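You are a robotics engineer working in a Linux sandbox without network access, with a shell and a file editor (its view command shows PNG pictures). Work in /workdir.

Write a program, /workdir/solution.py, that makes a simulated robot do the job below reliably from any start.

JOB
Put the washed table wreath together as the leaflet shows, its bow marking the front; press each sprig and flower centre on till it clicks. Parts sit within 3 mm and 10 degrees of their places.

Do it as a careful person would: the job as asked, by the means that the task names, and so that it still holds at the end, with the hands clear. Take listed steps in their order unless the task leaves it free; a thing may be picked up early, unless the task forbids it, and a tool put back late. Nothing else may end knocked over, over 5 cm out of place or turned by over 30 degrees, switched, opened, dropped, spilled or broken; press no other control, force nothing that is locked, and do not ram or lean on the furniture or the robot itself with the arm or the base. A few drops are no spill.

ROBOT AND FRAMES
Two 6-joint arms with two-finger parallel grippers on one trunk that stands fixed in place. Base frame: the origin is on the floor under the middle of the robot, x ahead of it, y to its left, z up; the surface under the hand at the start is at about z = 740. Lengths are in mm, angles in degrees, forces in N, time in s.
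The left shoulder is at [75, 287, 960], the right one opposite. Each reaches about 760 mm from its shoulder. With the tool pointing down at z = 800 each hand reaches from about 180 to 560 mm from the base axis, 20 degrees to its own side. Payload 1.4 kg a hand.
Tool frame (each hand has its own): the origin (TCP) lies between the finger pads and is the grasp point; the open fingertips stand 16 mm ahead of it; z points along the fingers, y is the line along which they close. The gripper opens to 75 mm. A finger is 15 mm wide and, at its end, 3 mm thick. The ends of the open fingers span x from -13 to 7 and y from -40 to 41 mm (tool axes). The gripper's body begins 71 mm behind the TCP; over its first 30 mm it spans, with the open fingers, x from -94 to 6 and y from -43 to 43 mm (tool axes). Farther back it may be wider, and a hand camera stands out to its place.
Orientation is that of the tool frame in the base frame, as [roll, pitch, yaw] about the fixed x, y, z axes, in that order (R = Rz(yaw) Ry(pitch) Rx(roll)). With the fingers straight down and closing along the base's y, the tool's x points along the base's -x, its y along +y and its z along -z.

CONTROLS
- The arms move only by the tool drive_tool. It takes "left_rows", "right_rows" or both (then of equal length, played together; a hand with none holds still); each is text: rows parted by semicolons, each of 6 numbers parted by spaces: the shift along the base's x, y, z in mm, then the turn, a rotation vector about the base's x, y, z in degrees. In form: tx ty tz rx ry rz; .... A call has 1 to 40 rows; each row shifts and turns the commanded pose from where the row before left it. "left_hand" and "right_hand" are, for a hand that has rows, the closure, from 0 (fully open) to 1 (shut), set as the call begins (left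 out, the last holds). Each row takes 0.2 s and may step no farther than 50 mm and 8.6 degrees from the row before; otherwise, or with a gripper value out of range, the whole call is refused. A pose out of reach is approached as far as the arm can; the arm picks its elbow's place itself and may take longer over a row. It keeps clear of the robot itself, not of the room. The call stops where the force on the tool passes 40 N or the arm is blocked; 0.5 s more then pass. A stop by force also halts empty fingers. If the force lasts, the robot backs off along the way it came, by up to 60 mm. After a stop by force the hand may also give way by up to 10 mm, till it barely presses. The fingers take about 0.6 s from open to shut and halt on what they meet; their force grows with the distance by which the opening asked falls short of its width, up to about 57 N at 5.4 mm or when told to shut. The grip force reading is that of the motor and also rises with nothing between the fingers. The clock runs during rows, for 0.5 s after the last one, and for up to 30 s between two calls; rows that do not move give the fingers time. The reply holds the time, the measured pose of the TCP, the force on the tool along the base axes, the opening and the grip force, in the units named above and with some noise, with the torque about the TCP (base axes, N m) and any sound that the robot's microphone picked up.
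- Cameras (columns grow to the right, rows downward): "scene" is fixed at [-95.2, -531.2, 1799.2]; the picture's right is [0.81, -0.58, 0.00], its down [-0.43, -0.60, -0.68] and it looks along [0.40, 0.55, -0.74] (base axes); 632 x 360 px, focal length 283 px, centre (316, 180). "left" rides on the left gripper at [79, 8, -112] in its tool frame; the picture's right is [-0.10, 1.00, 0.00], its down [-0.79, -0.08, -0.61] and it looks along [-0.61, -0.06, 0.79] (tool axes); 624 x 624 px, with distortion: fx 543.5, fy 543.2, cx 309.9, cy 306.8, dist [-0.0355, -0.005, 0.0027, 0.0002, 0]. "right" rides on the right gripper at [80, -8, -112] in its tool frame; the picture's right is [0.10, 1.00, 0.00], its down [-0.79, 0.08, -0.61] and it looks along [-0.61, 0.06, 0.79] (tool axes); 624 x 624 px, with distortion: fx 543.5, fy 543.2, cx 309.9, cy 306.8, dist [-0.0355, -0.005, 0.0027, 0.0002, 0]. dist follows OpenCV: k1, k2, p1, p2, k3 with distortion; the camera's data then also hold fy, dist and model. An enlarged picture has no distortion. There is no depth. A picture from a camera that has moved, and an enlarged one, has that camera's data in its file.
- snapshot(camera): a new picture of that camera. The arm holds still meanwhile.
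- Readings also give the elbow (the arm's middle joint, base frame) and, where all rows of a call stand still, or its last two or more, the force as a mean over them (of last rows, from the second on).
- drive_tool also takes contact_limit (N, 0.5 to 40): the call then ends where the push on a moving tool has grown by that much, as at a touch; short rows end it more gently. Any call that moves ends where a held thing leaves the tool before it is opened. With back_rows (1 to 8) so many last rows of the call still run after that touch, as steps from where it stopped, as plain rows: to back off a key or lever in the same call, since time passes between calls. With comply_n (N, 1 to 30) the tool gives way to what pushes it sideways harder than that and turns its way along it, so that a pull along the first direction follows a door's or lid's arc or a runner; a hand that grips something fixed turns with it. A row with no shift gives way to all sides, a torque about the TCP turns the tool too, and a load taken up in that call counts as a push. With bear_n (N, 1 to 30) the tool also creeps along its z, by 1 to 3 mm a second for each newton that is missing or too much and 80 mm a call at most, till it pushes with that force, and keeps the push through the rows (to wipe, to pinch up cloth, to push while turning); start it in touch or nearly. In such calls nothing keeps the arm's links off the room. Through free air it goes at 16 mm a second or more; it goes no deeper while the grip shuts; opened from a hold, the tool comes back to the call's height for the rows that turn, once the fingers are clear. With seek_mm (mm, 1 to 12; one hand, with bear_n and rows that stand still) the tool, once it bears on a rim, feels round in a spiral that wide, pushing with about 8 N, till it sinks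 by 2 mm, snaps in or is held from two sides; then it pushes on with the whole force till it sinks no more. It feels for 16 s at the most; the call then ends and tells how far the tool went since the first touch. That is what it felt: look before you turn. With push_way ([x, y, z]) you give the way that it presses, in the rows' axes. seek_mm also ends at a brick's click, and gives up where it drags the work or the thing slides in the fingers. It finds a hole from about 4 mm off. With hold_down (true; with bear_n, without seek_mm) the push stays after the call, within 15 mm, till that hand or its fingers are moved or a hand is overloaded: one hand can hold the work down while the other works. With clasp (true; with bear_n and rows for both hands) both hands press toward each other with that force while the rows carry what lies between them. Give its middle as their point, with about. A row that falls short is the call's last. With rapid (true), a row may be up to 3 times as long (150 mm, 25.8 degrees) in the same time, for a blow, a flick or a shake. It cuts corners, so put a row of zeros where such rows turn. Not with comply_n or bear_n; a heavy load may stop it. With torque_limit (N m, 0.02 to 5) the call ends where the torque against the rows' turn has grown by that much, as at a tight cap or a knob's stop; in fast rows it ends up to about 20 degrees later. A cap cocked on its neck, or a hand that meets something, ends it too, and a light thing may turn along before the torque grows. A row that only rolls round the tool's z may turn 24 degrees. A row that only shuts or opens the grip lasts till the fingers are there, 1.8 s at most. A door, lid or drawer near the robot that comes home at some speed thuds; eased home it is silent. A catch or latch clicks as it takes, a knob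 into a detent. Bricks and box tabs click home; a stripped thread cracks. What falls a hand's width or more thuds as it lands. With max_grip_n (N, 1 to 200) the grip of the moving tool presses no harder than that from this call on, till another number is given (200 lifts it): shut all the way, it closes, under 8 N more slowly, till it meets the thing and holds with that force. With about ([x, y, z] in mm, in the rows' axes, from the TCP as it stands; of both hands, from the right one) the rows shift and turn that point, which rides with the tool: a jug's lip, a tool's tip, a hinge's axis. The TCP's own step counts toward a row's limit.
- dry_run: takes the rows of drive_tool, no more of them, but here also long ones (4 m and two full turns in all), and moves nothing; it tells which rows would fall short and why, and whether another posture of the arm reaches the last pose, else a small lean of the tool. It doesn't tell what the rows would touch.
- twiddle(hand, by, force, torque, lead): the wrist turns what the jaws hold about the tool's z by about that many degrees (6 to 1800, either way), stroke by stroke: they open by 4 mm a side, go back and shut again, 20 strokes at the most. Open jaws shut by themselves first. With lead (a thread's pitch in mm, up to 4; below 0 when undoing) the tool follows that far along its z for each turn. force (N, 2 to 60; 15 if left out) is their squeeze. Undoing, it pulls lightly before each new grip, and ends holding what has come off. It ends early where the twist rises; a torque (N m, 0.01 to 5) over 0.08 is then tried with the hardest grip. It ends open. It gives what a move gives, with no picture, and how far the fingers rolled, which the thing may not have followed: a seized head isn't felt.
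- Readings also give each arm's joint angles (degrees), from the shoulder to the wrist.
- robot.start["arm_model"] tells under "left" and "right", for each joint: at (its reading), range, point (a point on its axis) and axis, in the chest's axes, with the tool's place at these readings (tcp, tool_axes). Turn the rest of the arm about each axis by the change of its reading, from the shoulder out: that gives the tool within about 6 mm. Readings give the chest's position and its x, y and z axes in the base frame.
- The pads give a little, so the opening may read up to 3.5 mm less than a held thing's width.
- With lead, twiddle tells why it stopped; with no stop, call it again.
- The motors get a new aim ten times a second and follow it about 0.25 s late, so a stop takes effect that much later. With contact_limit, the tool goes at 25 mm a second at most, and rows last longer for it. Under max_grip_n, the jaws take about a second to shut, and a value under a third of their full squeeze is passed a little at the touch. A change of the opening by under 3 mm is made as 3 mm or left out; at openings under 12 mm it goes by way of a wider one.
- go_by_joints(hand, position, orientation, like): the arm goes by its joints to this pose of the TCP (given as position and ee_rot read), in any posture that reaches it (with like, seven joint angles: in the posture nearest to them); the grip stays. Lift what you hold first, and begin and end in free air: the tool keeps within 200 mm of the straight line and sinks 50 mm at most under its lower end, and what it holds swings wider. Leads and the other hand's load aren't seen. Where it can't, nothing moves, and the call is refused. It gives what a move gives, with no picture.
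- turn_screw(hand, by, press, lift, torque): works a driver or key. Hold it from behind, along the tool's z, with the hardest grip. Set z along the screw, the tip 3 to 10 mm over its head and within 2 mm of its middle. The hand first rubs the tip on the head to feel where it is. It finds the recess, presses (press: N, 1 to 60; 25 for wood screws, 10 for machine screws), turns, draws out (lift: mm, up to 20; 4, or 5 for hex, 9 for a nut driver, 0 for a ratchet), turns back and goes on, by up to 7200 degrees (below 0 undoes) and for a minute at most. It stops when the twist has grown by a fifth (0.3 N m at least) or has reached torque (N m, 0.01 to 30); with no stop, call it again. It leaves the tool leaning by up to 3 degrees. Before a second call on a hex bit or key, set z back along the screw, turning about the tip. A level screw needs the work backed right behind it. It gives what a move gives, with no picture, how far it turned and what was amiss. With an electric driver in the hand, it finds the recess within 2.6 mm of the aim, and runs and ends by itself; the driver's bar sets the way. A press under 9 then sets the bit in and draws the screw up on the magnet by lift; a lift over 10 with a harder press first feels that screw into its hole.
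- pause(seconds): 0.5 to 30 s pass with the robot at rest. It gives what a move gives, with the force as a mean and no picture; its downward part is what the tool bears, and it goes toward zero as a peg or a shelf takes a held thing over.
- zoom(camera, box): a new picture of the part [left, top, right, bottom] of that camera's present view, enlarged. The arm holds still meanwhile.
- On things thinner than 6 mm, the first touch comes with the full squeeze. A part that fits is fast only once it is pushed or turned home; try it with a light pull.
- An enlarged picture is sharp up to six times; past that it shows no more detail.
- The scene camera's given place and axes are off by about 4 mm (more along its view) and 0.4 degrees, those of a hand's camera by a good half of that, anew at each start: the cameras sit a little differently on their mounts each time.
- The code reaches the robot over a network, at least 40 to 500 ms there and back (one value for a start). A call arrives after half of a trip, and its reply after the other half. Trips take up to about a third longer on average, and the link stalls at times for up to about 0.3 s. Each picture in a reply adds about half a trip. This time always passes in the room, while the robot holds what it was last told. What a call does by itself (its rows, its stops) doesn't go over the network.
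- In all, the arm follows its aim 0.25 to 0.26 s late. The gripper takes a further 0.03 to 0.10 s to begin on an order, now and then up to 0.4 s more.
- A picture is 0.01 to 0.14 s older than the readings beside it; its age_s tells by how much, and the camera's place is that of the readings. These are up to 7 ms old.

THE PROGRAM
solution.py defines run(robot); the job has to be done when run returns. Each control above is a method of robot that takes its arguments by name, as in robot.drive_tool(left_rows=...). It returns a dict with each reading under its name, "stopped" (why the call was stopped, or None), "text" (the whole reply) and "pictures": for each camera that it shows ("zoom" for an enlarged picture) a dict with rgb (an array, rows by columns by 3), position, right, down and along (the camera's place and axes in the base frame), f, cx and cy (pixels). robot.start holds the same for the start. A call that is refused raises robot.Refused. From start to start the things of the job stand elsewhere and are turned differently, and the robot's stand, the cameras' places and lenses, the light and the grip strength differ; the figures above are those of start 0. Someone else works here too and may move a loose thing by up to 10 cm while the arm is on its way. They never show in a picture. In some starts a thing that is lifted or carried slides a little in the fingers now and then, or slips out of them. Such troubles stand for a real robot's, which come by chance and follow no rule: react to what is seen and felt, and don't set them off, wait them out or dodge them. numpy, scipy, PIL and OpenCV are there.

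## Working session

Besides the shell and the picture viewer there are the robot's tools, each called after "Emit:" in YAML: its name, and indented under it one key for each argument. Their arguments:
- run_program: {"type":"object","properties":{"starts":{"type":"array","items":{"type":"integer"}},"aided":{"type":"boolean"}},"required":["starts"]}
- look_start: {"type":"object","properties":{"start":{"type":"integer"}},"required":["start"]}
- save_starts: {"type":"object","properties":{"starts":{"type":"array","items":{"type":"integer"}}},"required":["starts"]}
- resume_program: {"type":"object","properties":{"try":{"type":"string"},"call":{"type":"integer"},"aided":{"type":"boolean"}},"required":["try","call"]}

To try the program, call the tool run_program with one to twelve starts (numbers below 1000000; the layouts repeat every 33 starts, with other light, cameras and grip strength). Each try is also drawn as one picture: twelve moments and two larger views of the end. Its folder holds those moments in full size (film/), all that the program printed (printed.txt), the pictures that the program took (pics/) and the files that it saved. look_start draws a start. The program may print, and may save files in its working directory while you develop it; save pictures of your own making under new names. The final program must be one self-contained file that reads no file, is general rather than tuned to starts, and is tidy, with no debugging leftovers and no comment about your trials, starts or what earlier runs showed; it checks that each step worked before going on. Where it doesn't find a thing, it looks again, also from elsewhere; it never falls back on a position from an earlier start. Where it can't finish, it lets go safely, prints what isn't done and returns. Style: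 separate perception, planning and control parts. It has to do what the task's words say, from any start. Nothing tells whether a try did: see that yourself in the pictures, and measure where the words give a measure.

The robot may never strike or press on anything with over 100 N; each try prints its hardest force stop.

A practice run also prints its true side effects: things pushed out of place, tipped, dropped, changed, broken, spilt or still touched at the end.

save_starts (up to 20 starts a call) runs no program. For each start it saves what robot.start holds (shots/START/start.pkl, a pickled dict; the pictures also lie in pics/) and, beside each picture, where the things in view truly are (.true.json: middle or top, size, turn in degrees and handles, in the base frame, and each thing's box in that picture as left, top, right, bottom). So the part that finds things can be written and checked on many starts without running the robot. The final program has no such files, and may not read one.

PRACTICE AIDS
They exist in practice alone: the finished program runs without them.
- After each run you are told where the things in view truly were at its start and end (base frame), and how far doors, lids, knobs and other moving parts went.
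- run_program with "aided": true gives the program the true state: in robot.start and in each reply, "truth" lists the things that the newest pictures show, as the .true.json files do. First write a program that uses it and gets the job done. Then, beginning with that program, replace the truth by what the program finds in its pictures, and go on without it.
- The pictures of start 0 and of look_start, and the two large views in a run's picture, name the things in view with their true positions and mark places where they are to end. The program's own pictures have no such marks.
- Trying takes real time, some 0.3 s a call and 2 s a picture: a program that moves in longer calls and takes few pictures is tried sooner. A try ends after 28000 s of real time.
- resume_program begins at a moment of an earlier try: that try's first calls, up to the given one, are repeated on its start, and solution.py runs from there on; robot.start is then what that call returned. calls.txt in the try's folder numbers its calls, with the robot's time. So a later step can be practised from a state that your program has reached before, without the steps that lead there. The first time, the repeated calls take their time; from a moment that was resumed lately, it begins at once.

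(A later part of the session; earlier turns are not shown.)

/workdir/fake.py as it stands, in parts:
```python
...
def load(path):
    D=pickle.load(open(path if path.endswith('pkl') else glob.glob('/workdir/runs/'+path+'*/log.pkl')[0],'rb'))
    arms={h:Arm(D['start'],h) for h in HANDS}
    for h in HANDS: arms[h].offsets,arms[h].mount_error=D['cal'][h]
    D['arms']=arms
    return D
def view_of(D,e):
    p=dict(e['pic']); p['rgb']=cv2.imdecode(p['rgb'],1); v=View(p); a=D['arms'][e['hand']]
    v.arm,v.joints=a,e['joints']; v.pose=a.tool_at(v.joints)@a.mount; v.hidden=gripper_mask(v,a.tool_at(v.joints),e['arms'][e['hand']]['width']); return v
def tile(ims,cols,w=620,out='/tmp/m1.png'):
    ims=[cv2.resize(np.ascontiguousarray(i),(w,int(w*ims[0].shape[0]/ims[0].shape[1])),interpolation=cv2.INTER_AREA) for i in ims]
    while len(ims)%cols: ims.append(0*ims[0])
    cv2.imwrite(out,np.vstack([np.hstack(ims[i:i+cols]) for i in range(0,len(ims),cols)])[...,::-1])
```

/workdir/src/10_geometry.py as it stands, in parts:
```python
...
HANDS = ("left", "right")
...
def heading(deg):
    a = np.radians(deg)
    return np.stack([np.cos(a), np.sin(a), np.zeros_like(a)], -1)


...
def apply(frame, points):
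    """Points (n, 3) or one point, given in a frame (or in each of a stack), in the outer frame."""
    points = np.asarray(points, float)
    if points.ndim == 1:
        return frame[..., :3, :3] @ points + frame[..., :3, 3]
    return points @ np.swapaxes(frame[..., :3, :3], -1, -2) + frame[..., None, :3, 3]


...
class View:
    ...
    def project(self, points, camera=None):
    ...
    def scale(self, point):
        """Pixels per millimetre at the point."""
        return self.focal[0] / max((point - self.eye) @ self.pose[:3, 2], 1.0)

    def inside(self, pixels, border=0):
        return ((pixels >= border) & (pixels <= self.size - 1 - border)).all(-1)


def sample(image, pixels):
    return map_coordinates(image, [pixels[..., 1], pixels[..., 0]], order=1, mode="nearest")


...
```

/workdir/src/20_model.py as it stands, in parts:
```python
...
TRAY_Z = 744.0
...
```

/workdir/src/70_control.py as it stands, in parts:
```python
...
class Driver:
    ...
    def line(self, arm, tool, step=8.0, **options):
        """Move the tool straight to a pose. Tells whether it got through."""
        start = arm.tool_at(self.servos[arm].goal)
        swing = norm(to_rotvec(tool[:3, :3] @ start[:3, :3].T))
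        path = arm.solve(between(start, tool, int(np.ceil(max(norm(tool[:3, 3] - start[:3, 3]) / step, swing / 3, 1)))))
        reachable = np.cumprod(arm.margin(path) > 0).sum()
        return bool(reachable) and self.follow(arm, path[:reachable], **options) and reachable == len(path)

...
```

```bash
cd /workdir && cat src/70_control.py src/80_job.py dev.py fake.py mk.sh
```

```text
# ======================================================================================
# CONTROL: all calls to the robot
# ======================================================================================

class Servo:
    """The command that one arm has been given. Each joint trails it by its friction, so it is led by that much."""

    DRAG = np.array([0.25, 0.7, 0.45, 0.25, 0.35, 0.35])

    def __init__(self, arm):
        self.arm = arm
        self.restart()

    def restart(self):
        self.goal, self.lead, self.trim = self.arm.joints.copy(), np.zeros(6), np.zeros(6)
        self.aim = self.arm.kinematics.forward(self.goal)

    def row(self, joints):
        self.lead = np.clip(self.lead + 3 * (joints - self.goal), -self.DRAG, self.DRAG)
        self.goal = joints
        wanted = self.arm.kinematics.forward(joints + self.lead + self.trim)
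        step = np.round(np.r_[wanted[:3, 3] - self.aim[:3, 3], to_rotvec(wanted[:3, :3] @ self.aim[:3, :3].T)], 1)
        self.aim = pose(self.aim[:3, 3] + step[:3], from_rotvec(step[3:]) @ self.aim[:3, :3])
        return " ".join(f"{value:.1f}" for value in step)

    def learn(self, gain):
        """Take up a share of what the arm has come to rest off its goal."""
        self.trim = self.trim + gain * (self.goal - self.arm.joints)


class Driver:
    def __init__(self, robot, arms, world):
        self.robot, self.arms, self.world = robot, arms, world
        self.servos = {arm: Servo(arm) for arm in arms}
        self.lens = {arm: View(robot.start["pictures"][arm.hand]) for arm in arms}
        self.heard = ""

    def other(self, arm):
        return self.arms[1 - self.arms.index(arm)]

    def obstacles(self, arm, without=None):
        return self.world.solids(without) + self.other(arm).solids()

    def follow(self, arm, path, opening=None, **options):
        """Drive through the postures, one for each row. Tells whether the arm got through."""
        servo = self.servos[arm]
        if opening is not None:
            options[arm.hand + "_hand"] = float(np.clip(1 - opening / 75, 0, 1))
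        for first in range(0, len(path), 40):
            rows = ";".join(servo.row(joints) for joints in path[first:first + 40])
            reply = self.robot.drive_tool(**{arm.hand + "_rows": rows}, **options)
            for each in self.arms:
                each.take_in(reply)
            self.heard += str(reply.get("heard", ""))
            if reply["stopped"] or "out of reach" in reply["text"]:
                servo.restart()
                return False
        return True

    def glide(self, arm, stations, pace=1.0):
        """Postures for a smooth run through the stations, starting and ending slowly."""
        fine = [self.servos[arm].goal[None]]
        for station in stations:
            fine.append(joint_line(fine[-1][-1], station, 1.0))
        fine = np.vstack(fine)
        tools = arm.tool_at(fine)
        shift = norm(np.diff(tools[:, :3, 3], axis=0))
        swing = norm(to_rotvec(tools[1:, :3, :3] @ np.swapaxes(tools[:-1, :3, :3], 1, 2)))
        effort = np.r_[0, np.cumsum(np.max([shift / 34, swing / 6.2, np.abs(np.diff(fine, axis=0)).max(1) / 6.5], 0) / pace)]
        steps = np.ones(int(np.ceil(effort[-1])) + 3)
        steps[:2], steps[-2:] = steps[:2] * (0.35, 0.7), steps[-2:] * (0.6, 0.25)
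        marks = np.cumsum(steps) / steps.sum() * effort[-1]
        return np.stack([np.interp(marks, effort, column) for column in fine.T], -1)

    def go(self, arm, goal, opening=None):
        """Move through free air to a posture."""
        for _ in range(3):
            path = self.glide(arm, plan_route(arm, goal, self.obstacles(arm)), 0.75 if arm.held else 1.0)
            if self.follow(arm, np.vstack([path, goal]), opening):
                off = np.abs(arm.joints - goal).max()
                self.servos[arm].learn(0.25 if off < 2.5 else 1.0)
                if off < 2.5:
                    return
        raise NoWay(f"the {arm.hand} arm didn't get where it was sent")

    def go_home(self, arm):
        home = arm.solve(HOME[arm.hand])
        if travel(arm.joints, home) > 4:
            self.go(arm, home)

    def line(self, arm, tool, step=8.0, **options):
        """Move the tool straight to a pose. Tells whether it got through."""
        start = arm.tool_at(self.servos[arm].goal)
        swing = norm(to_rotvec(tool[:3, :3] @ start[:3, :3].T))
        path = arm.solve(between(start, tool, int(np.ceil(max(norm(tool[:3, 3] - start[:3, 3]) / step, swing / 3, 1)))))
        reachable = np.cumprod(arm.margin(path) > 0).sum()
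        return bool(reachable) and self.follow(arm, path[:reachable], **options) and reachable == len(path)

    def grip(self, arm, opening, force=200):
        self.follow(arm, [self.servos[arm].goal] * 5, opening, max_grip_n=force)

    def look(self, arm, target=None, span=0.0):
        """A picture from the hand's camera; with a target, enlarged to show that many millimetres around it."""
        if target is None:
            reply = self.robot.snapshot(camera=arm.hand)
        else:
            lens = self.lens[arm]
            lens.pose = arm.tool @ arm.mount
            half = np.clip(span * lens.scale(target) / 2, 52, lens.size.min() / 2)
            middle = np.clip(lens.project(target), half, lens.size - half)
            reply = self.robot.zoom(camera=arm.hand, box=[int(value) for value in np.r_[middle - half, middle + half]])
        view = View(next(iter(reply["pictures"].values())))
        view.arm, view.joints = arm, arm.kinematics.inverse(view.stated @ inverse(arm.stated_mount))
        view.pose = arm.tool_at(view.joints) @ arm.mount
        view.hidden = gripper_mask(view, arm.tool_at(view.joints), arm.width)
        return view


# ======================================================================================
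# THE JOB
# ======================================================================================

class Job:
    def __init__(self, robot):
        self.arms = [Arm(robot.start, hand) for hand in HANDS]
        self.world = World()
        self.driver = Driver(robot, self.arms, self.world)

    def find_ring(self):
        """Look round with both hands till the ring shows, and fit its pegs."""
        for aim in ([440, 50, RING_TOP], [440, 200, RING_TOP], [440, -120, RING_TOP], [580, 50, RING_TOP], [320, 50, RING_TOP]):
            for arm in self.arms:
                target = np.array(aim, float)
                for _ in range(2):
                    joints, cameras = viewpoints(arm, target, (340, 400), self.driver.obstacles(arm), rows=(-110,), gap=40)
                    if not len(joints):
                        break
                    self.driver.go(arm, joints[np.argmin(travel(joints, arm.solve(HOME[arm.hand])) - elevation(cameras, target))])
                    view = self.driver.look(arm)
                    middle, score = spot_ring(view, view.hidden)
                    fit = fit_ring(view, pose(middle), 30, np.arange(0, 90, 3)) if score > 0.4 else None
                    if fit:
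                        self.driver.go_home(arm)
                        return pose(apply(fit[0], RING_TOP * Z) * [1, 1, 0], turn(Z, bearing(fit[0][:3, 0])))
                    if score < 0.3:
                        break
                    target = middle + RING_TOP * Z
                self.driver.go_home(arm)
        raise NoWay("the ring wasn't found")

    def measure_ring(self):
        """See the ring from many sides: that gives its place, its bow, and what is off in each arm."""
        ring, sightings, votes = self.find_ring(), [], np.zeros(4)
        self.world.ring, self.world.room = ring, room_solids(ring)
        for arm in self.arms:
            for joints in in_short_order(arm.joints, varied_views(arm, ring, self.driver.obstacles(arm), 7)):
                self.driver.go(arm, joints)
                view = self.driver.look(arm)
                fit = fit_ring(view, ring) or fit_ring(view, ring, 100, np.arange(-12, 13, 3))
                if fit:
                    sightings.append((arm, view.joints, inverse(view.pose) @ fit[0]))
                    votes += bow_votes(view, fit[0])
                    ring, misfits = calibrate(self.arms, sightings, ring)
            self.driver.go_home(arm)
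        self.world.ring = ring @ pose(rotation=turn(Z, 90 * votes.argmax()))
        print("ring", self.world.ring[:2, 3], bearing(self.world.ring[:3, 0]), votes, misfits)

    def survey(self, arm, xs, ys, most):
        x, y = grid(np.arange(*xs, 25.0), np.arange(*ys, 25.0))
        cells = np.c_[x, y, np.full(len(x), 755.0)]
        views = []
        for joints in covering_views(arm, cells, self.driver.obstacles(arm), most):
            self.driver.go(arm, joints)
            views.append(self.driver.look(arm))
        return views

    def work(self):
        for arm in self.arms:
            self.driver.go_home(arm)
        self.measure_ring()
        x, y = self.world.ring[:2, 3]
        self.survey(self.arms[0], (x - 190, x + 300), (y + 140, y + 530), 8)
        self.driver.go_home(self.arms[0])
        self.survey(self.arms[1], (x - 190, x + 280), (y - 560, y - 140), 8)
        self.driver.go_home(self.arms[1])


def room_solids(ring):
    frame = pose(ring[:3, 3])
    return [box_solid(frame, (215, 600), (-260, 200), (740, 1040)), box_solid(frame, (-900, 600), (-900, -585), (740, 1400))]


def run(robot):
    Job(robot).work()


# ---- development hooks (not part of the final program)
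import pickle, time, traceback
np.set_printoptions(precision=1, suppress=True, linewidth=200)
DEV = dict(views=[], calls=[], notes=[])
class Spy:
    def __init__(s, robot): s.robot = robot; s.start = robot.start; s.Refused = robot.Refused; s.n = 0; s.truth = robot.start.get('truth')
    def __getattr__(s, name):
        def call(**kw):
            r = getattr(s.robot, name)(**kw); s.n += 1; s.last = r
            if r.get('truth'): s.truth = r['truth']
            ex = {k: v for k, v in r.items() if k not in ('stopped', 'text', 'time_s', 'truth', 'pictures', 'stops so far') and not k.startswith(('left_', 'right_', 'chest')) and 'joints allow' not in k}
            if name == 'drive_tool' and (ex or r['stopped']): print('   ! call', s.n, str(ex or r['stopped'])[:230])
            DEV['calls'].append((s.n, name, {k: v for k, v in r.items() if k not in ('pictures', 'truth', 'text')}))
            return r
        return call
_look = Driver.look
def look(self, arm, *a, **k):
    v = _look(self, arm, *a, **k)
    pic = dict(next(iter(self.robot.last['pictures'].values()))); pic['rgb'] = cv2.imencode('.png', np.ascontiguousarray(pic['rgb']))[1]
    DEV['views'].append(dict(n=self.robot.n, who=traceback.extract_stack()[-2].name, hand=arm.hand, pic=pic, pose=v.pose, joints=v.joints, truth=self.robot.last.get('truth'),
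        arms={x.hand: dict(tool=x.tool, joints=x.joints, width=x.width, held=x.held and x.held.kind, in_hand=x.in_hand) for x in self.arms}, ring=self.world.ring,
        loose=[(p.kind, p.frame) for p in self.world.loose], fitted=[(p.kind, p.frame) for p in self.world.fitted]))
    return v
Driver.look = look
_init = Job.__init__
def init(self, robot): _init(self, robot); DEV['job'] = self
Job.__init__ = init
_run = run
def run(robot):
    t = time.process_time()
    try: _run(Spy(robot))
    finally:
        job = DEV.pop('job'); st = dict(robot.start)
        DEV.update(start=st, cal={a.hand: (a.offsets, a.mount_error) for a in job.arms}, ring=job.world.ring)
        pickle.dump(DEV, open('log.pkl', 'wb')); print('cpu', round(time.process_time() - t), 'views', len(DEV['views']))
"""Offline helpers."""
import pickle,glob,time,sys
for f in sorted(glob.glob('/workdir/src/*.py')): exec(compile(open(f).read(),f,'exec'))
np.set_printoptions(precision=1,suppress=True,linewidth=200)
def load(path):
    D=pickle.load(open(path if path.endswith('pkl') else glob.glob('/workdir/runs/'+path+'*/log.pkl')[0],'rb'))
    arms={h:Arm(D['start'],h) for h in HANDS}
    for h in HANDS: arms[h].offsets,arms[h].mount_error=D['cal'][h]
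    D['arms']=arms
    return D
def view_of(D,e):
    p=dict(e['pic']); p['rgb']=cv2.imdecode(p['rgb'],1); v=View(p); a=D['arms'][e['hand']]
    v.arm,v.joints=a,e['joints']; v.pose=a.tool_at(v.joints)@a.mount; v.hidden=gripper_mask(v,a.tool_at(v.joints),e['arms'][e['hand']]['width']); return v
def tile(ims,cols,w=620,out='/tmp/m1.png'):
    ims=[cv2.resize(np.ascontiguousarray(i),(w,int(w*ims[0].shape[0]/ims[0].shape[1])),interpolation=cv2.INTER_AREA) for i in ims]
    while len(ims)%cols: ims.append(0*ims[0])
    cv2.imwrite(out,np.vstack([np.hstack(ims[i:i+cols]) for i in range(0,len(ims),cols)])[...,::-1])
#!/bin/sh
cd /workdir
if [ "$1" = final ]; then cat src/*.py > solution.py; else cat src/*.py dev.py $1 > solution.py; fi
python3 -c "import ast;ast.parse(open('solution.py').read())"
```

```bash
cd /workdir && ls runs && cat > /tmp/t.py <<'E'
exec(open('/workdir/fake.py').read())
D=load('013_start33')
print([(e['n'],e['who'],e['hand']) for e in D['views']])
vs=[view_of(D,e) for e in D['views'] if e['who']=='survey']
tile([v.rgb for v in vs[:8]],4,480,'/tmp/m1.png')
tile([v.rgb for v in vs[8:]],4,480,'/tmp/m2.png')
e=[e for e in D['views'] if e['who']=='survey'][0]
for t in e['truth'][:40]: print(t)
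E
python3 /tmp/t.py
```

```text
002_start1
003_start0
004_start0
004_start1
004_start2
004_start3
005_start0
005_start1
005_start7
006_start0
007_start0
008_start0
009_start0
010_start0
011_start0
011_start1
012_start1
013_start33
013_start34
013_start35
013_start36
013_start37
013_start38
013_start39
013_start40
013_start41
013_start42
013_start43
013_start44
[(4, 'find_ring', 'left'), (7, 'measure_ring', 'left'), (9, 'measure_ring', 'left'), (11, 'measure_ring', 'left'), (13, 'measure_ring', 'left'), (15, 'measure_ring', 'left'), (17, 'measure_ring', 'left'), (19, 'measure_ring', 'left'), (22, 'measure_ring', 'right'), (24, 'measure_ring', 'right'), (26, 'measure_ring', 'right'), (28, 'measure_ring', 'right'), (30, 'measure_ring', 'right'), (32, 'measure_ring', 'right'), (34, 'measure_ring', 'right'), (37, 'survey', 'left'), (39, 'survey', 'left'), (41, 'survey', 'left'), (43, 'survey', 'left'), (45, 'survey', 'left'), (47, 'survey', 'left'), (49, 'survey', 'left'), (51, 'survey', 'left'), (54, 'survey', 'right'), (56, 'survey', 'right'), (58, 'survey', 'right'), (60, 'survey', 'right'), (62, 'survey', 'right'), (64, 'survey', 'right'), (66, 'survey', 'right'), (68, 'survey', 'right')]
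{'name': 'wreath ring', 'centre': [416.0, 20.0, 779.0], 'size': [242.0, 242.0, 78.0], 'yaw': -139.0, 'tilt': 0, 'foot_top_z': [740.0, 818.0]}
{'name': 'plastic flower', 'centre': [555.0, -240.0, 758.0], 'size': [48.0, 48.0, 8.0], 'yaw': -85.0, 'tilt': 0, 'foot_top_z': [754.0, 762.0]}
{'name': 'plastic flower', 'centre': [563.0, -330.0, 758.0], 'size': [48.0, 48.0, 8.0], 'yaw': -85.0, 'tilt': 0, 'foot_top_z': [754.0, 762.0]}
{'name': 'plastic flower', 'centre': [485.0, -337.0, 758.0], 'size': [48.0, 48.0, 8.0], 'yaw': -85.0, 'tilt': 0, 'foot_top_z': [754.0, 762.0]}
{'name': 'plastic flower', 'centre': [478.0, -247.0, 758.0], 'size': [48.0, 48.0, 8.0], 'yaw': -85.0, 'tilt': 0, 'foot_top_z': [754.0, 762.0]}
{'name': 'battery candle', 'centre': [362.0, -246.0, 797.0], 'size': [50.0, 50.0, 107.0], 'yaw': -85.0, 'tilt': 0, 'foot_top_z': [744.0, 851.0]}
{'name': 'berry sprig', 'centre': [653.0, 287.0, 755.0], 'size': [32.0, 32.0, 61.0], 'yaw': -1.0, 'tilt': 90, 'foot_top_z': [736.0, 775.0]}
{'name': 'flower centre', 'centre': [570.0, -478.0, 748.0], 'size': [18.0, 18.0, 16.0], 'yaw': -171.0, 'tilt': 0, 'foot_top_z': [740.0, 755.0]}
{'name': 'leaf sprig', 'centre': [553.0, 293.0, 774.0], 'size': [32.0, 32.0, 61.0], 'yaw': -16.0, 'tilt': 0, 'foot_top_z': [744.0, 805.0]}
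{'name': 'berry sprig', 'centre': [435.0, 260.0, 759.0], 'size': [32.0, 32.0, 61.0], 'yaw': 80.0, 'tilt': 90, 'foot_top_z': [737.0, 782.0]}
{'name': 'flower centre', 'centre': [453.0, -484.0, 748.0], 'size': [18.0, 18.0, 16.0], 'yaw': -89.0, 'tilt': 0, 'foot_top_z': [740.0, 755.0]}
{'name': 'leaf sprig', 'centre': [484.0, 349.0, 759.0], 'size': [32.0, 32.0, 61.0], 'yaw': -44.0, 'tilt': 90, 'foot_top_z': [740.0, 779.0]}
{'name': 'berry sprig', 'centre': [421.0, 310.0, 759.0], 'size': [32.0, 32.0, 61.0], 'yaw': -13.0, 'tilt': 90, 'foot_top_z': [740.0, 779.0]}
{'name': 'flower centre', 'centre': [349.0, -340.0, 752.0], 'size': [18.0, 18.0, 16.0], 'yaw': -85.0, 'tilt': 0, 'foot_top_z': [744.0, 759.0]}
{'name': 'leaf sprig', 'centre': [262.0, 481.0, 755.0], 'size': [32.0, 32.0, 61.0], 'yaw': 147.0, 'tilt': 90, 'foot_top_z': [736.0, 775.0]}
{'name': 'berry sprig', 'centre': [340.0, 360.0, 760.0], 'size': [32.0, 32.0, 61.0], 'yaw': 94.0, 'tilt': 90, 'foot_top_z': [742.0, 777.0]}
```

View /tmp/m1.png

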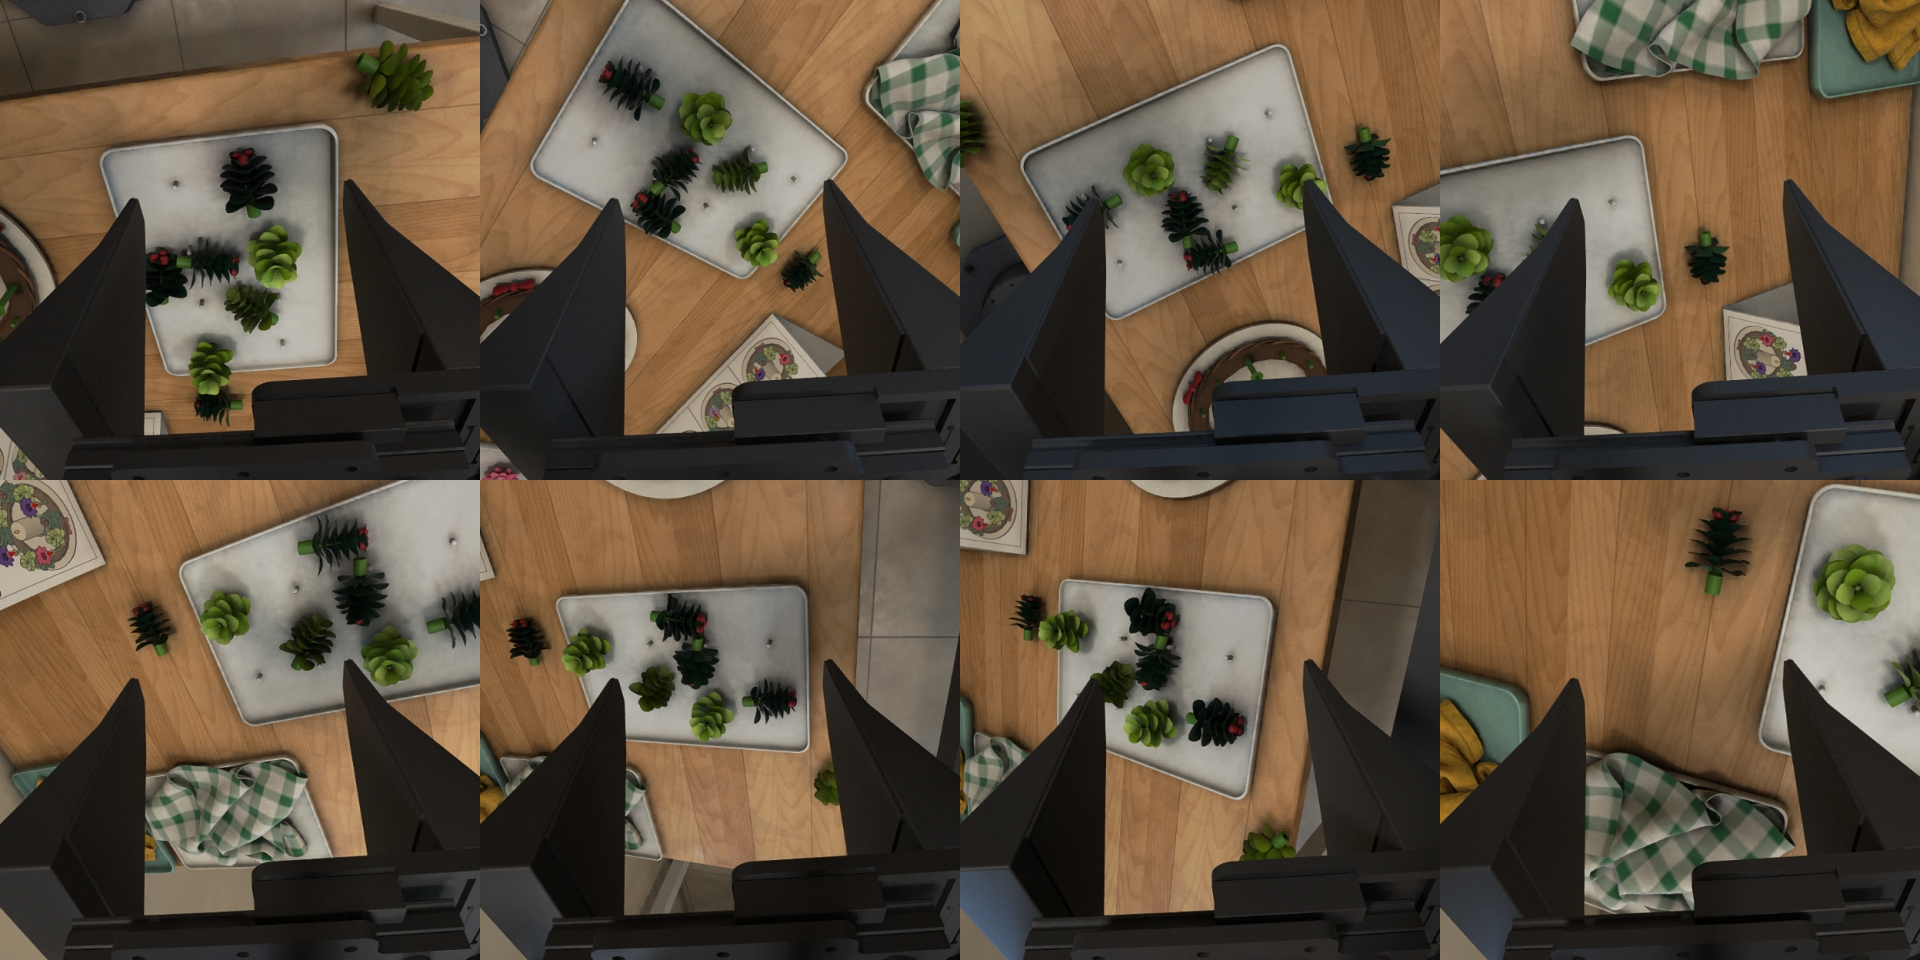

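View /tmp/m2.png

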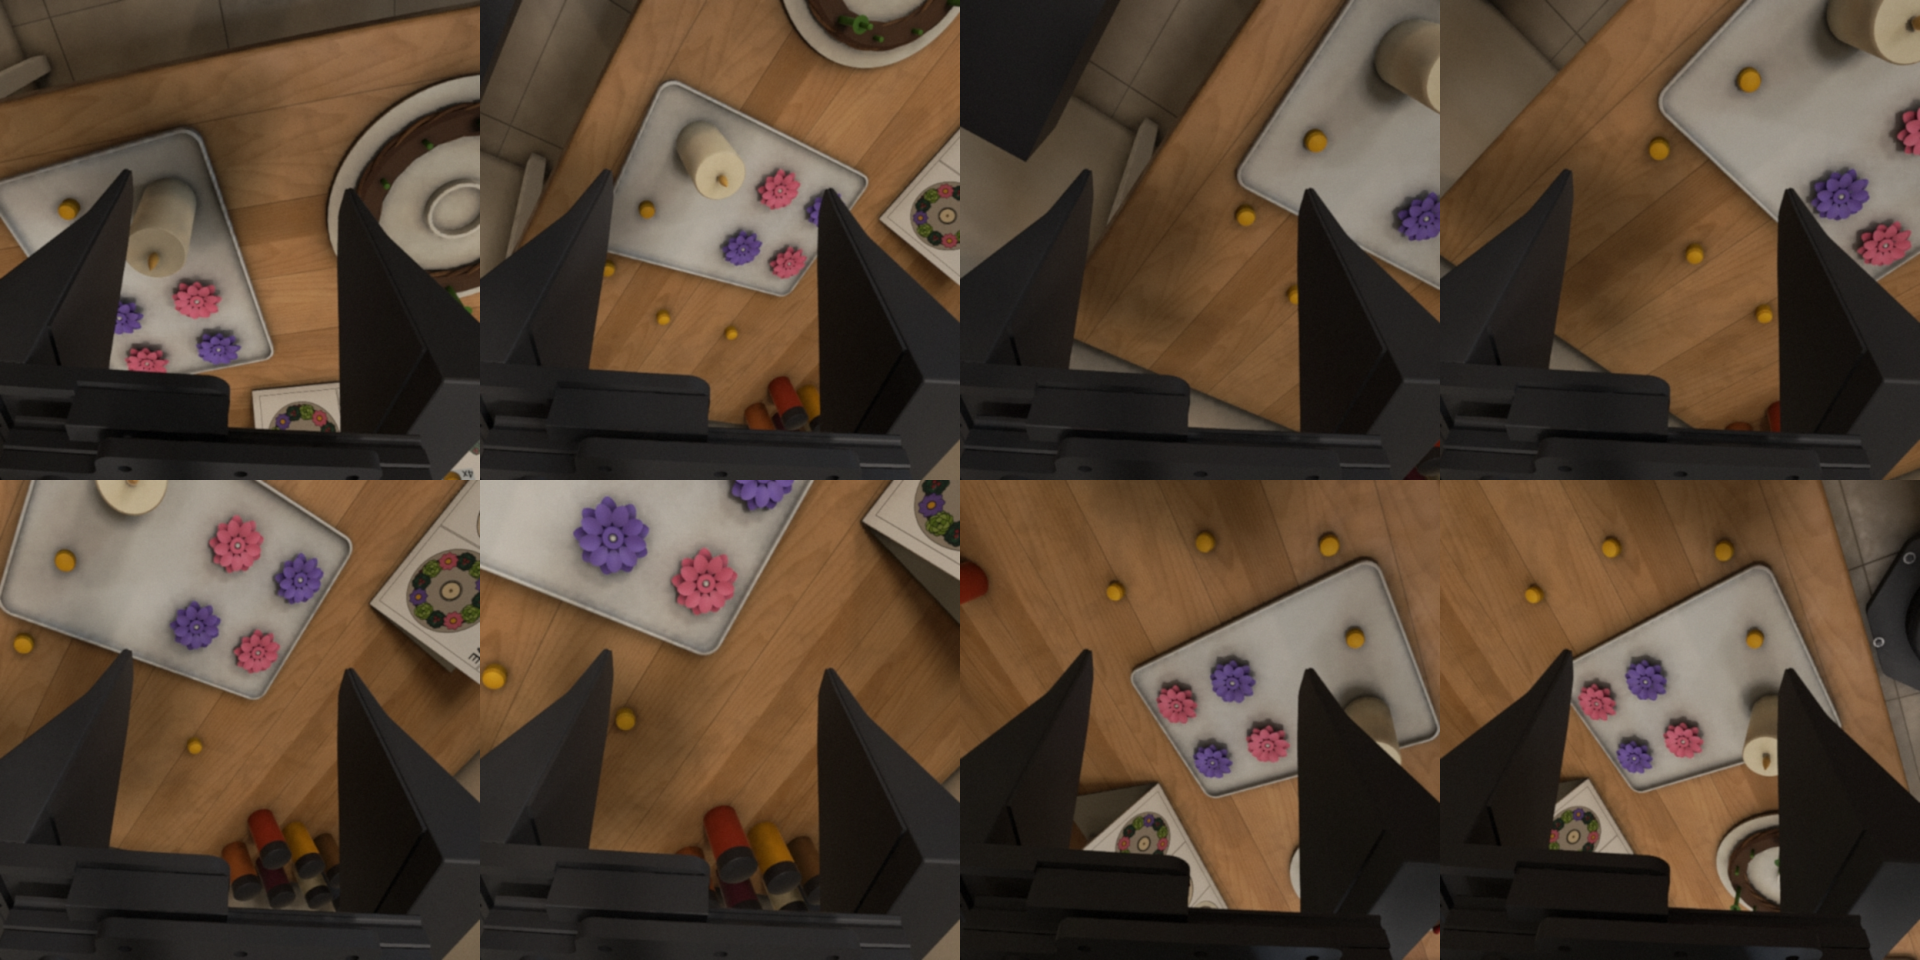

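```bash
cd /workdir && cat > /tmp/t.py <<'E'
exec(open('/workdir/fake.py').read())
ims=[]
for s in range(33,44):
    D=load(f'013_start{s}')
    ring=D['ring']
    for h in HANDS:
        cs=[]
        for e in D['views']:
            if e['who']=='measure_ring' and e['hand']==h:
                v=view_of(D,e)
                px=v.project(apply(ring,50*heading(np.arange(0,360,5.))+745*Z)); ok=v.inside(px)&(sample(v.hidden.astype(np.uint8),px)==0)
                cs.append(np.median(np.stack([sample(v.rgb[...,c].astype(float),px[ok]) for c in range(3)],1),0))
        cs=np.array(cs); m=np.median(cs,0)
        print(s,h,m,'g range',cs[:,1].min().round(),cs[:,1].max().round(),'r/g %.2f b/g %.2f'%(m[0]/m[1],m[2]/m[1]),'sd',(100*(cs/cs[:,1:2]).std(0)))
    vs=[view_of(D,e) for e in D['views'] if e['who']=='survey']
    ims+= [vs[2].rgb[:420], vs[11].rgb[:420]]
tile(ims,5,400)
E
python3 /tmp/t.py
```

```text
33 left [168.2 157.2 136. ] g range 128.0 174.0 r/g 1.07 b/g 0.87 sd [1.4 0.  2.1]
33 right [154.9 142.8 123.1] g range 126.0 161.0 r/g 1.08 b/g 0.86 sd [1.7 0.  2.1]
34 left [195.  175.6 144.5] g range 146.0 187.0 r/g 1.11 b/g 0.82 sd [1.2 0.  1.7]
34 right [193.4 189.8 168.3] g range 154.0 205.0 r/g 1.02 b/g 0.89 sd [1.7 0.  2.3]
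35 left [157.6 149.6 128.8] g range 121.0 158.0 r/g 1.05 b/g 0.86 sd [1.  0.  1.5]
35 right [197.5 189.5 166.5] g range 122.0 205.0 r/g 1.04 b/g 0.88 sd [1.6 0.  2.2]
36 left [184.8 181.1 166. ] g range 115.0 196.0 r/g 1.02 b/g 0.92 sd [1.  0.  1.1]
36 right [200.1 194.8 179.8] g range 188.0 210.0 r/g 1.03 b/g 0.92 sd [0.6 0.  1.4]
37 left [171.1 161.3 146.7] g range 151.0 190.0 r/g 1.06 b/g 0.91 sd [0.5 0.  0.9]
37 right [173.8 165.1 151. ] g range 117.0 179.0 r/g 1.05 b/g 0.91 sd [1.  0.  1.7]
38 left [177.7 170.  143.2] g range 126.0 191.0 r/g 1.05 b/g 0.84 sd [1.6 0.  2.6]
38 right [196.3 185.  154.6] g range 152.0 199.0 r/g 1.06 b/g 0.84 sd [1.5 0.  2.6]
39 left [206.6 186.9 162.2] g range 106.0 221.0 r/g 1.11 b/g 0.87 sd [1.1 0.  1.5]
39 right [204.2 188.9 165.8] g range 166.0 209.0 r/g 1.08 b/g 0.88 sd [1.2 0.  1.7]
40 left [184.6 170.6 140.3] g range 102.0 177.0 r/g 1.08 b/g 0.82 sd [0.8 0.  1.4]
40 right [170.  153.6 122.5] g range 129.0 173.0 r/g 1.11 b/g 0.80 sd [1.3 0.  2.3]
41 left [180.3 171.3 152.1] g range 127.0 184.0 r/g 1.05 b/g 0.89 sd [1.5 0.  2.1]
41 right [207.6 198.5 182.1] g range 192.0 211.0 r/g 1.05 b/g 0.92 sd [1.3 0.  1.3]
42 left [155.4 145.1 123.6] g range 120.0 152.0 r/g 1.07 b/g 0.85 sd [0.8 0.  0.9]
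42 right [189.3 184.1 157.2] g range 123.0 191.0 r/g 1.03 b/g 0.85 sd [0.8 0.  1.4]
43 left [168.9 170.3 152.9] g range 147.0 186.0 r/g 0.99 b/g 0.90 sd [1.  0.  1.3]
43 right [180.8 184.7 171.2] g range 158.0 197.0 r/g 0.98 b/g 0.93 sd [0.6 0.  1.3]
```

View /tmp/m1.png

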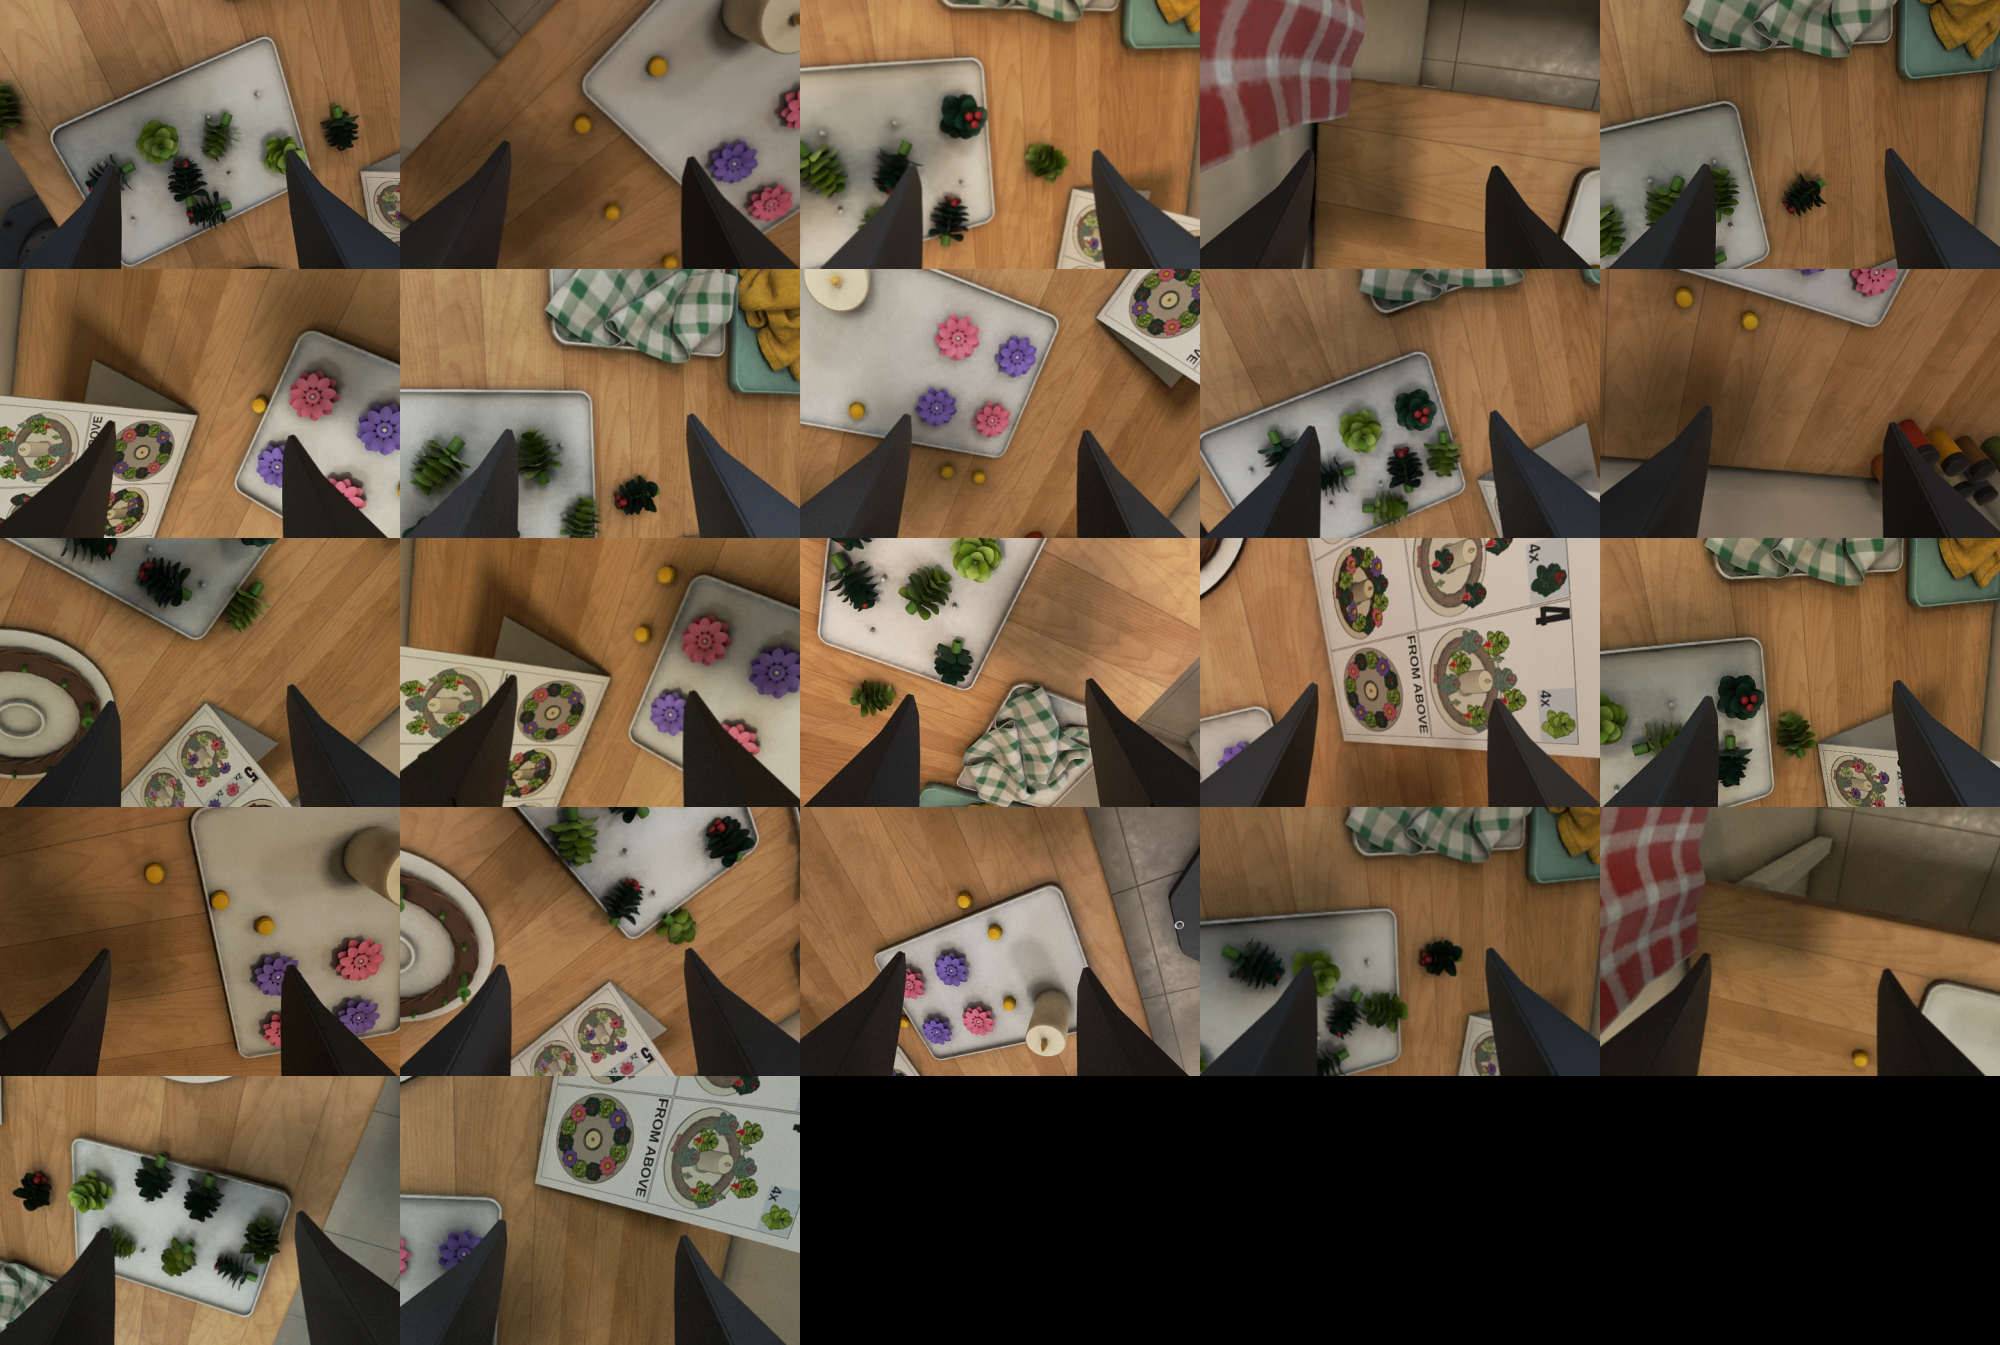

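```bash
cd /workdir && cat >> fake.py <<'E'
def whites(D):
    out={}
    for h in HANDS:
        cs=[]
        for e in D['views']:
            if e['who']=='measure_ring' and e['hand']==h:
                v=view_of(D,e)
                px=v.project(apply(D['ring'],50*heading(np.arange(0,360,5.))+745*Z)); ok=v.inside(px)&(sample(v.hidden.astype(np.uint8),px)==0)
                cs.append(np.median(np.stack([sample(v.rgb[...,c].astype(float),px[ok]) for c in range(3)],1),0))
        out[h]=np.median(cs,0)
    return out
E
cat > /tmp/t.py <<'E'
exec(open('/workdir/fake.py').read())
N=700
panels={k:[np.zeros((N,N,3)),np.zeros((N,N))] for k in ('left','right','leftv','rightv')}
for s in range(33,44):
    D=load(f'013_start{s}'); W=whites(D)
    for e in D['views']:
        if e['who']!='survey': continue
        v=view_of(D,e); h=e['hand']
        m=np.zeros(v.hidden.shape,np.uint8)
        for t in e['truth']:
            if t['name'] in('wreath ring',) or 'tray' in t['name'] or 'leaflet' in t['name']: continue
            c=np.array(t['centre']); p=v.project(c)
            if v.inside(p): cv2.circle(m,tuple(p.astype(int)),int((max(t['size'])/2+25)*v.scale(c)),1,-1)
        m=(m>0)&~v.hidden
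        im=cv2.GaussianBlur(v.rgb.astype(np.float32),(0,0),0.8)[m]; b=im/W[h]*180+4
        u=np.log(b[:,0]/b[:,1]); w=np.log(b[:,2]/b[:,1]); l=np.log(b.max(1)/180)
        for key,(a,c) in {h:((u+1.2)/3.0,(1.0-w)/3.5),h+'v':((u+1.2)/3.0,(0.5-l)/3.5)}.items():
            i=np.clip((c*N).astype(int),0,N-1); j=np.clip((a*N).astype(int),0,N-1)
            np.add.at(panels[key][0],(i,j),b); np.add.at(panels[key][1],(i,j),1)
ims=[]
for k,(c,n) in panels.items():
    col=c/np.maximum(n,1)[...,None]; col=col/np.maximum(col.max(2,keepdims=True),1)*np.clip(np.log1p(n)/4.5,0,1)[...,None]*255
    col=col.astype(np.uint8).copy()
    for x in np.arange(-1,1.8,.5): cv2.line(col,(int((x+1.2)/3*N),0),(int((x+1.2)/3*N),N),(60,60,60)); cv2.putText(col,str(x),(int((x+1.2)/3*N),12),0,.4,(255,255,255))
    top=0.5 if k.endswith('v') else 1.0
    for y in np.arange(-3,1,.5): cv2.line(col,(0,int((top-y)/3.5*N)),(N,int((top-y)/3.5*N)),(60,60,60)); cv2.putText(col,str(y),(0,int((top-y)/3.5*N)),0,.4,(255,255,255))
    ims.append(col)
tile(ims,2,700)
E
python3 /tmp/t.py
```

```text
(no output)
```

View /tmp/m1.png

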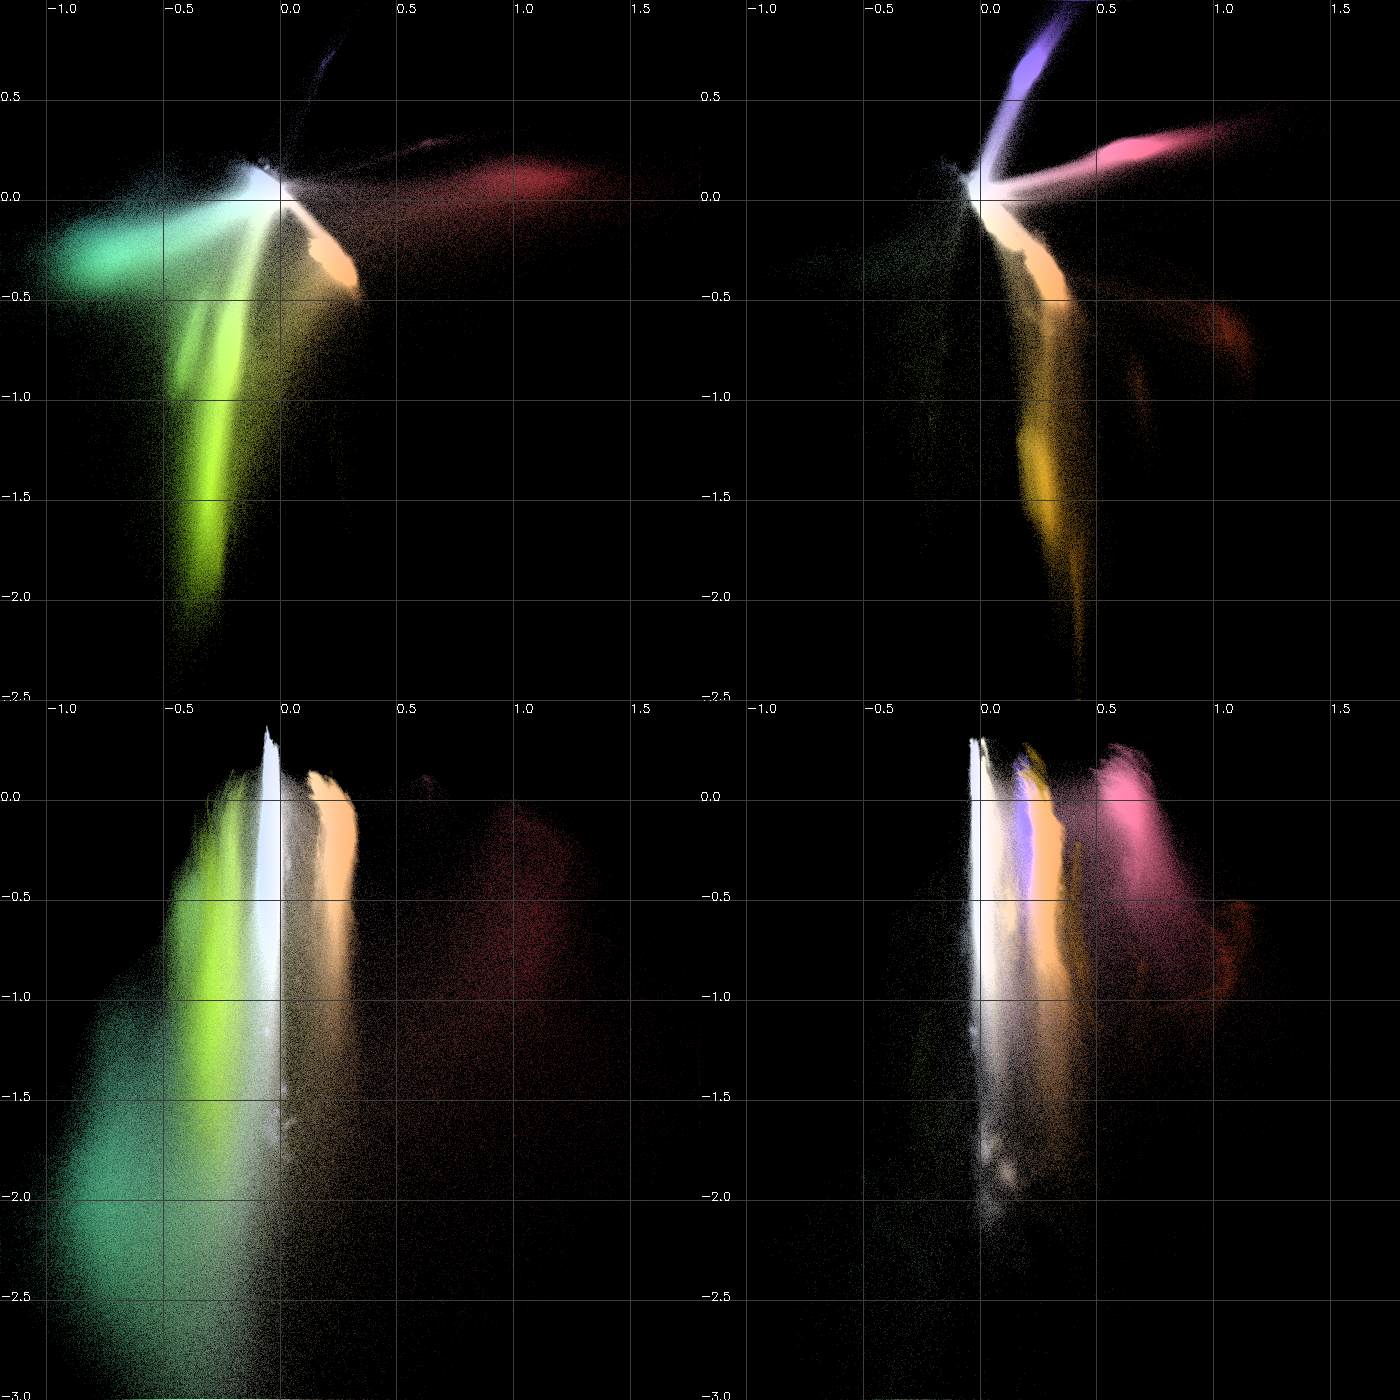

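```bash
cd /workdir && cat > src/35_colour.py <<'E'


# ======================================================================================
# PERCEPTION: colours
# ======================================================================================

COLOURS = ("unseen", "other", "wood", "grey", "cream", "yellow", "pink", "purple", "red", "tube", "leaf", "dark")
CODE = {name: code for code, name in enumerate(COLOURS)}


def plate_colour(view, ring):
    """The colour of the plate inside the ring, which serves as this camera's white."""
    pixels = view.project(apply(ring, 50 * heading(np.arange(0, 360, 5.0)) + TRAY_Z * Z))
    pixels = pixels[view.inside(pixels) & (sample(view.hidden, pixels) == 0)]
    return np.array([np.median(sample(view.rgb[..., channel], pixels)) for channel in range(3)], float)


def chroma(view, blur=0.8):
    """Per pixel, as logarithms and against the camera's white: red over green, blue over green, brightness."""
    red, green, blue = cv2.split(np.log((cv2.GaussianBlur(view.rgb.astype(np.float32), (0, 0), blur) / view.arm.white + 0.022).astype(np.float32)))
    return red - green, blue - green, np.maximum(np.maximum(red, green), blue)


def label_colours(view):
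    """For each pixel, the code of its colour."""
    red, blue, light = chroma(view, 0.8 * max(1.0, view.focal[0] / 1100))
    tests = {
        "grey": (red > -0.16) & (red < 0.12) & (blue > -0.07) & (blue < 0.25) & (light > -1.3),
        "cream": (red > -0.03) & (red < 0.17) & (blue <= -0.07) & (blue > -0.5) & (light > -1.5),
        "wood": (red > 0.1) & (red < 0.45) & (np.abs(blue + 1.35 * red) < 0.11 + 0.1 * red) & (light > -1.6),
        "yellow": (red > 0.1) & (red < 0.5) & (blue < -0.55 - 0.7 * red),
        "red": (red > 0.55) & (blue > -0.22),
        "pink": (red > 0.3) & (blue > 0.24 * red + 0.02),
        "purple": (blue > 0.3) & (blue > 1.3 * red) & (red > 0),
        "dark": ((red < -0.27) & (light < -0.8)) | ((red < -0.12) & (light < -2.0)),
        "leaf": (red < -0.1 - 0.13 * (blue + 0.4)) & (red < 0.05) & (blue < -0.36) & (blue < 0.95 * red - 0.05),
        "tube": (red < -0.16 + 0.21 * blue) & (blue < 0.95 * red - 0.05) & (blue > -1.15) & (light > -1.7),
    }
    labels = np.full(red.shape, CODE["other"], np.uint8)
    for name, passed in tests.items():
        labels[passed] = CODE[name]
    labels[view.hidden] = CODE["unseen"]
    return labels


def coloured(labels, *names):
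    return np.isin(labels, [CODE[name] for name in names])
E
cat >> fake.py <<'E'
PAL=np.array([(0,0,0),(70,70,90),(150,100,50),(200,200,200),(255,240,170),(255,200,0),(255,120,180),(130,60,255),(255,0,0),(0,255,255),(120,220,0),(0,90,50)],np.uint8)
_load=load
def load(path):
    D=_load(path)
    W=D.get('white') or whites(D)
    for h in HANDS: D['arms'][h].white=W[h]
    return D
E
cat > /tmp/t.py <<'E'
exec(open('/workdir/fake.py').read())
ims=[]
for s,ks in ((33,(1,9)),(34,(3,12)),(40,(2,10))):
    D=load(f'013_start{s}')
    vs=[view_of(D,e) for e in D['views'] if e['who']=='survey']
    for k in ks: ims+=[vs[k].rgb[:450],PAL[label_colours(vs[k])][:450]]
tile(ims,4,500)
E
python3 /tmp/t.py
```

```text
(no output)
```

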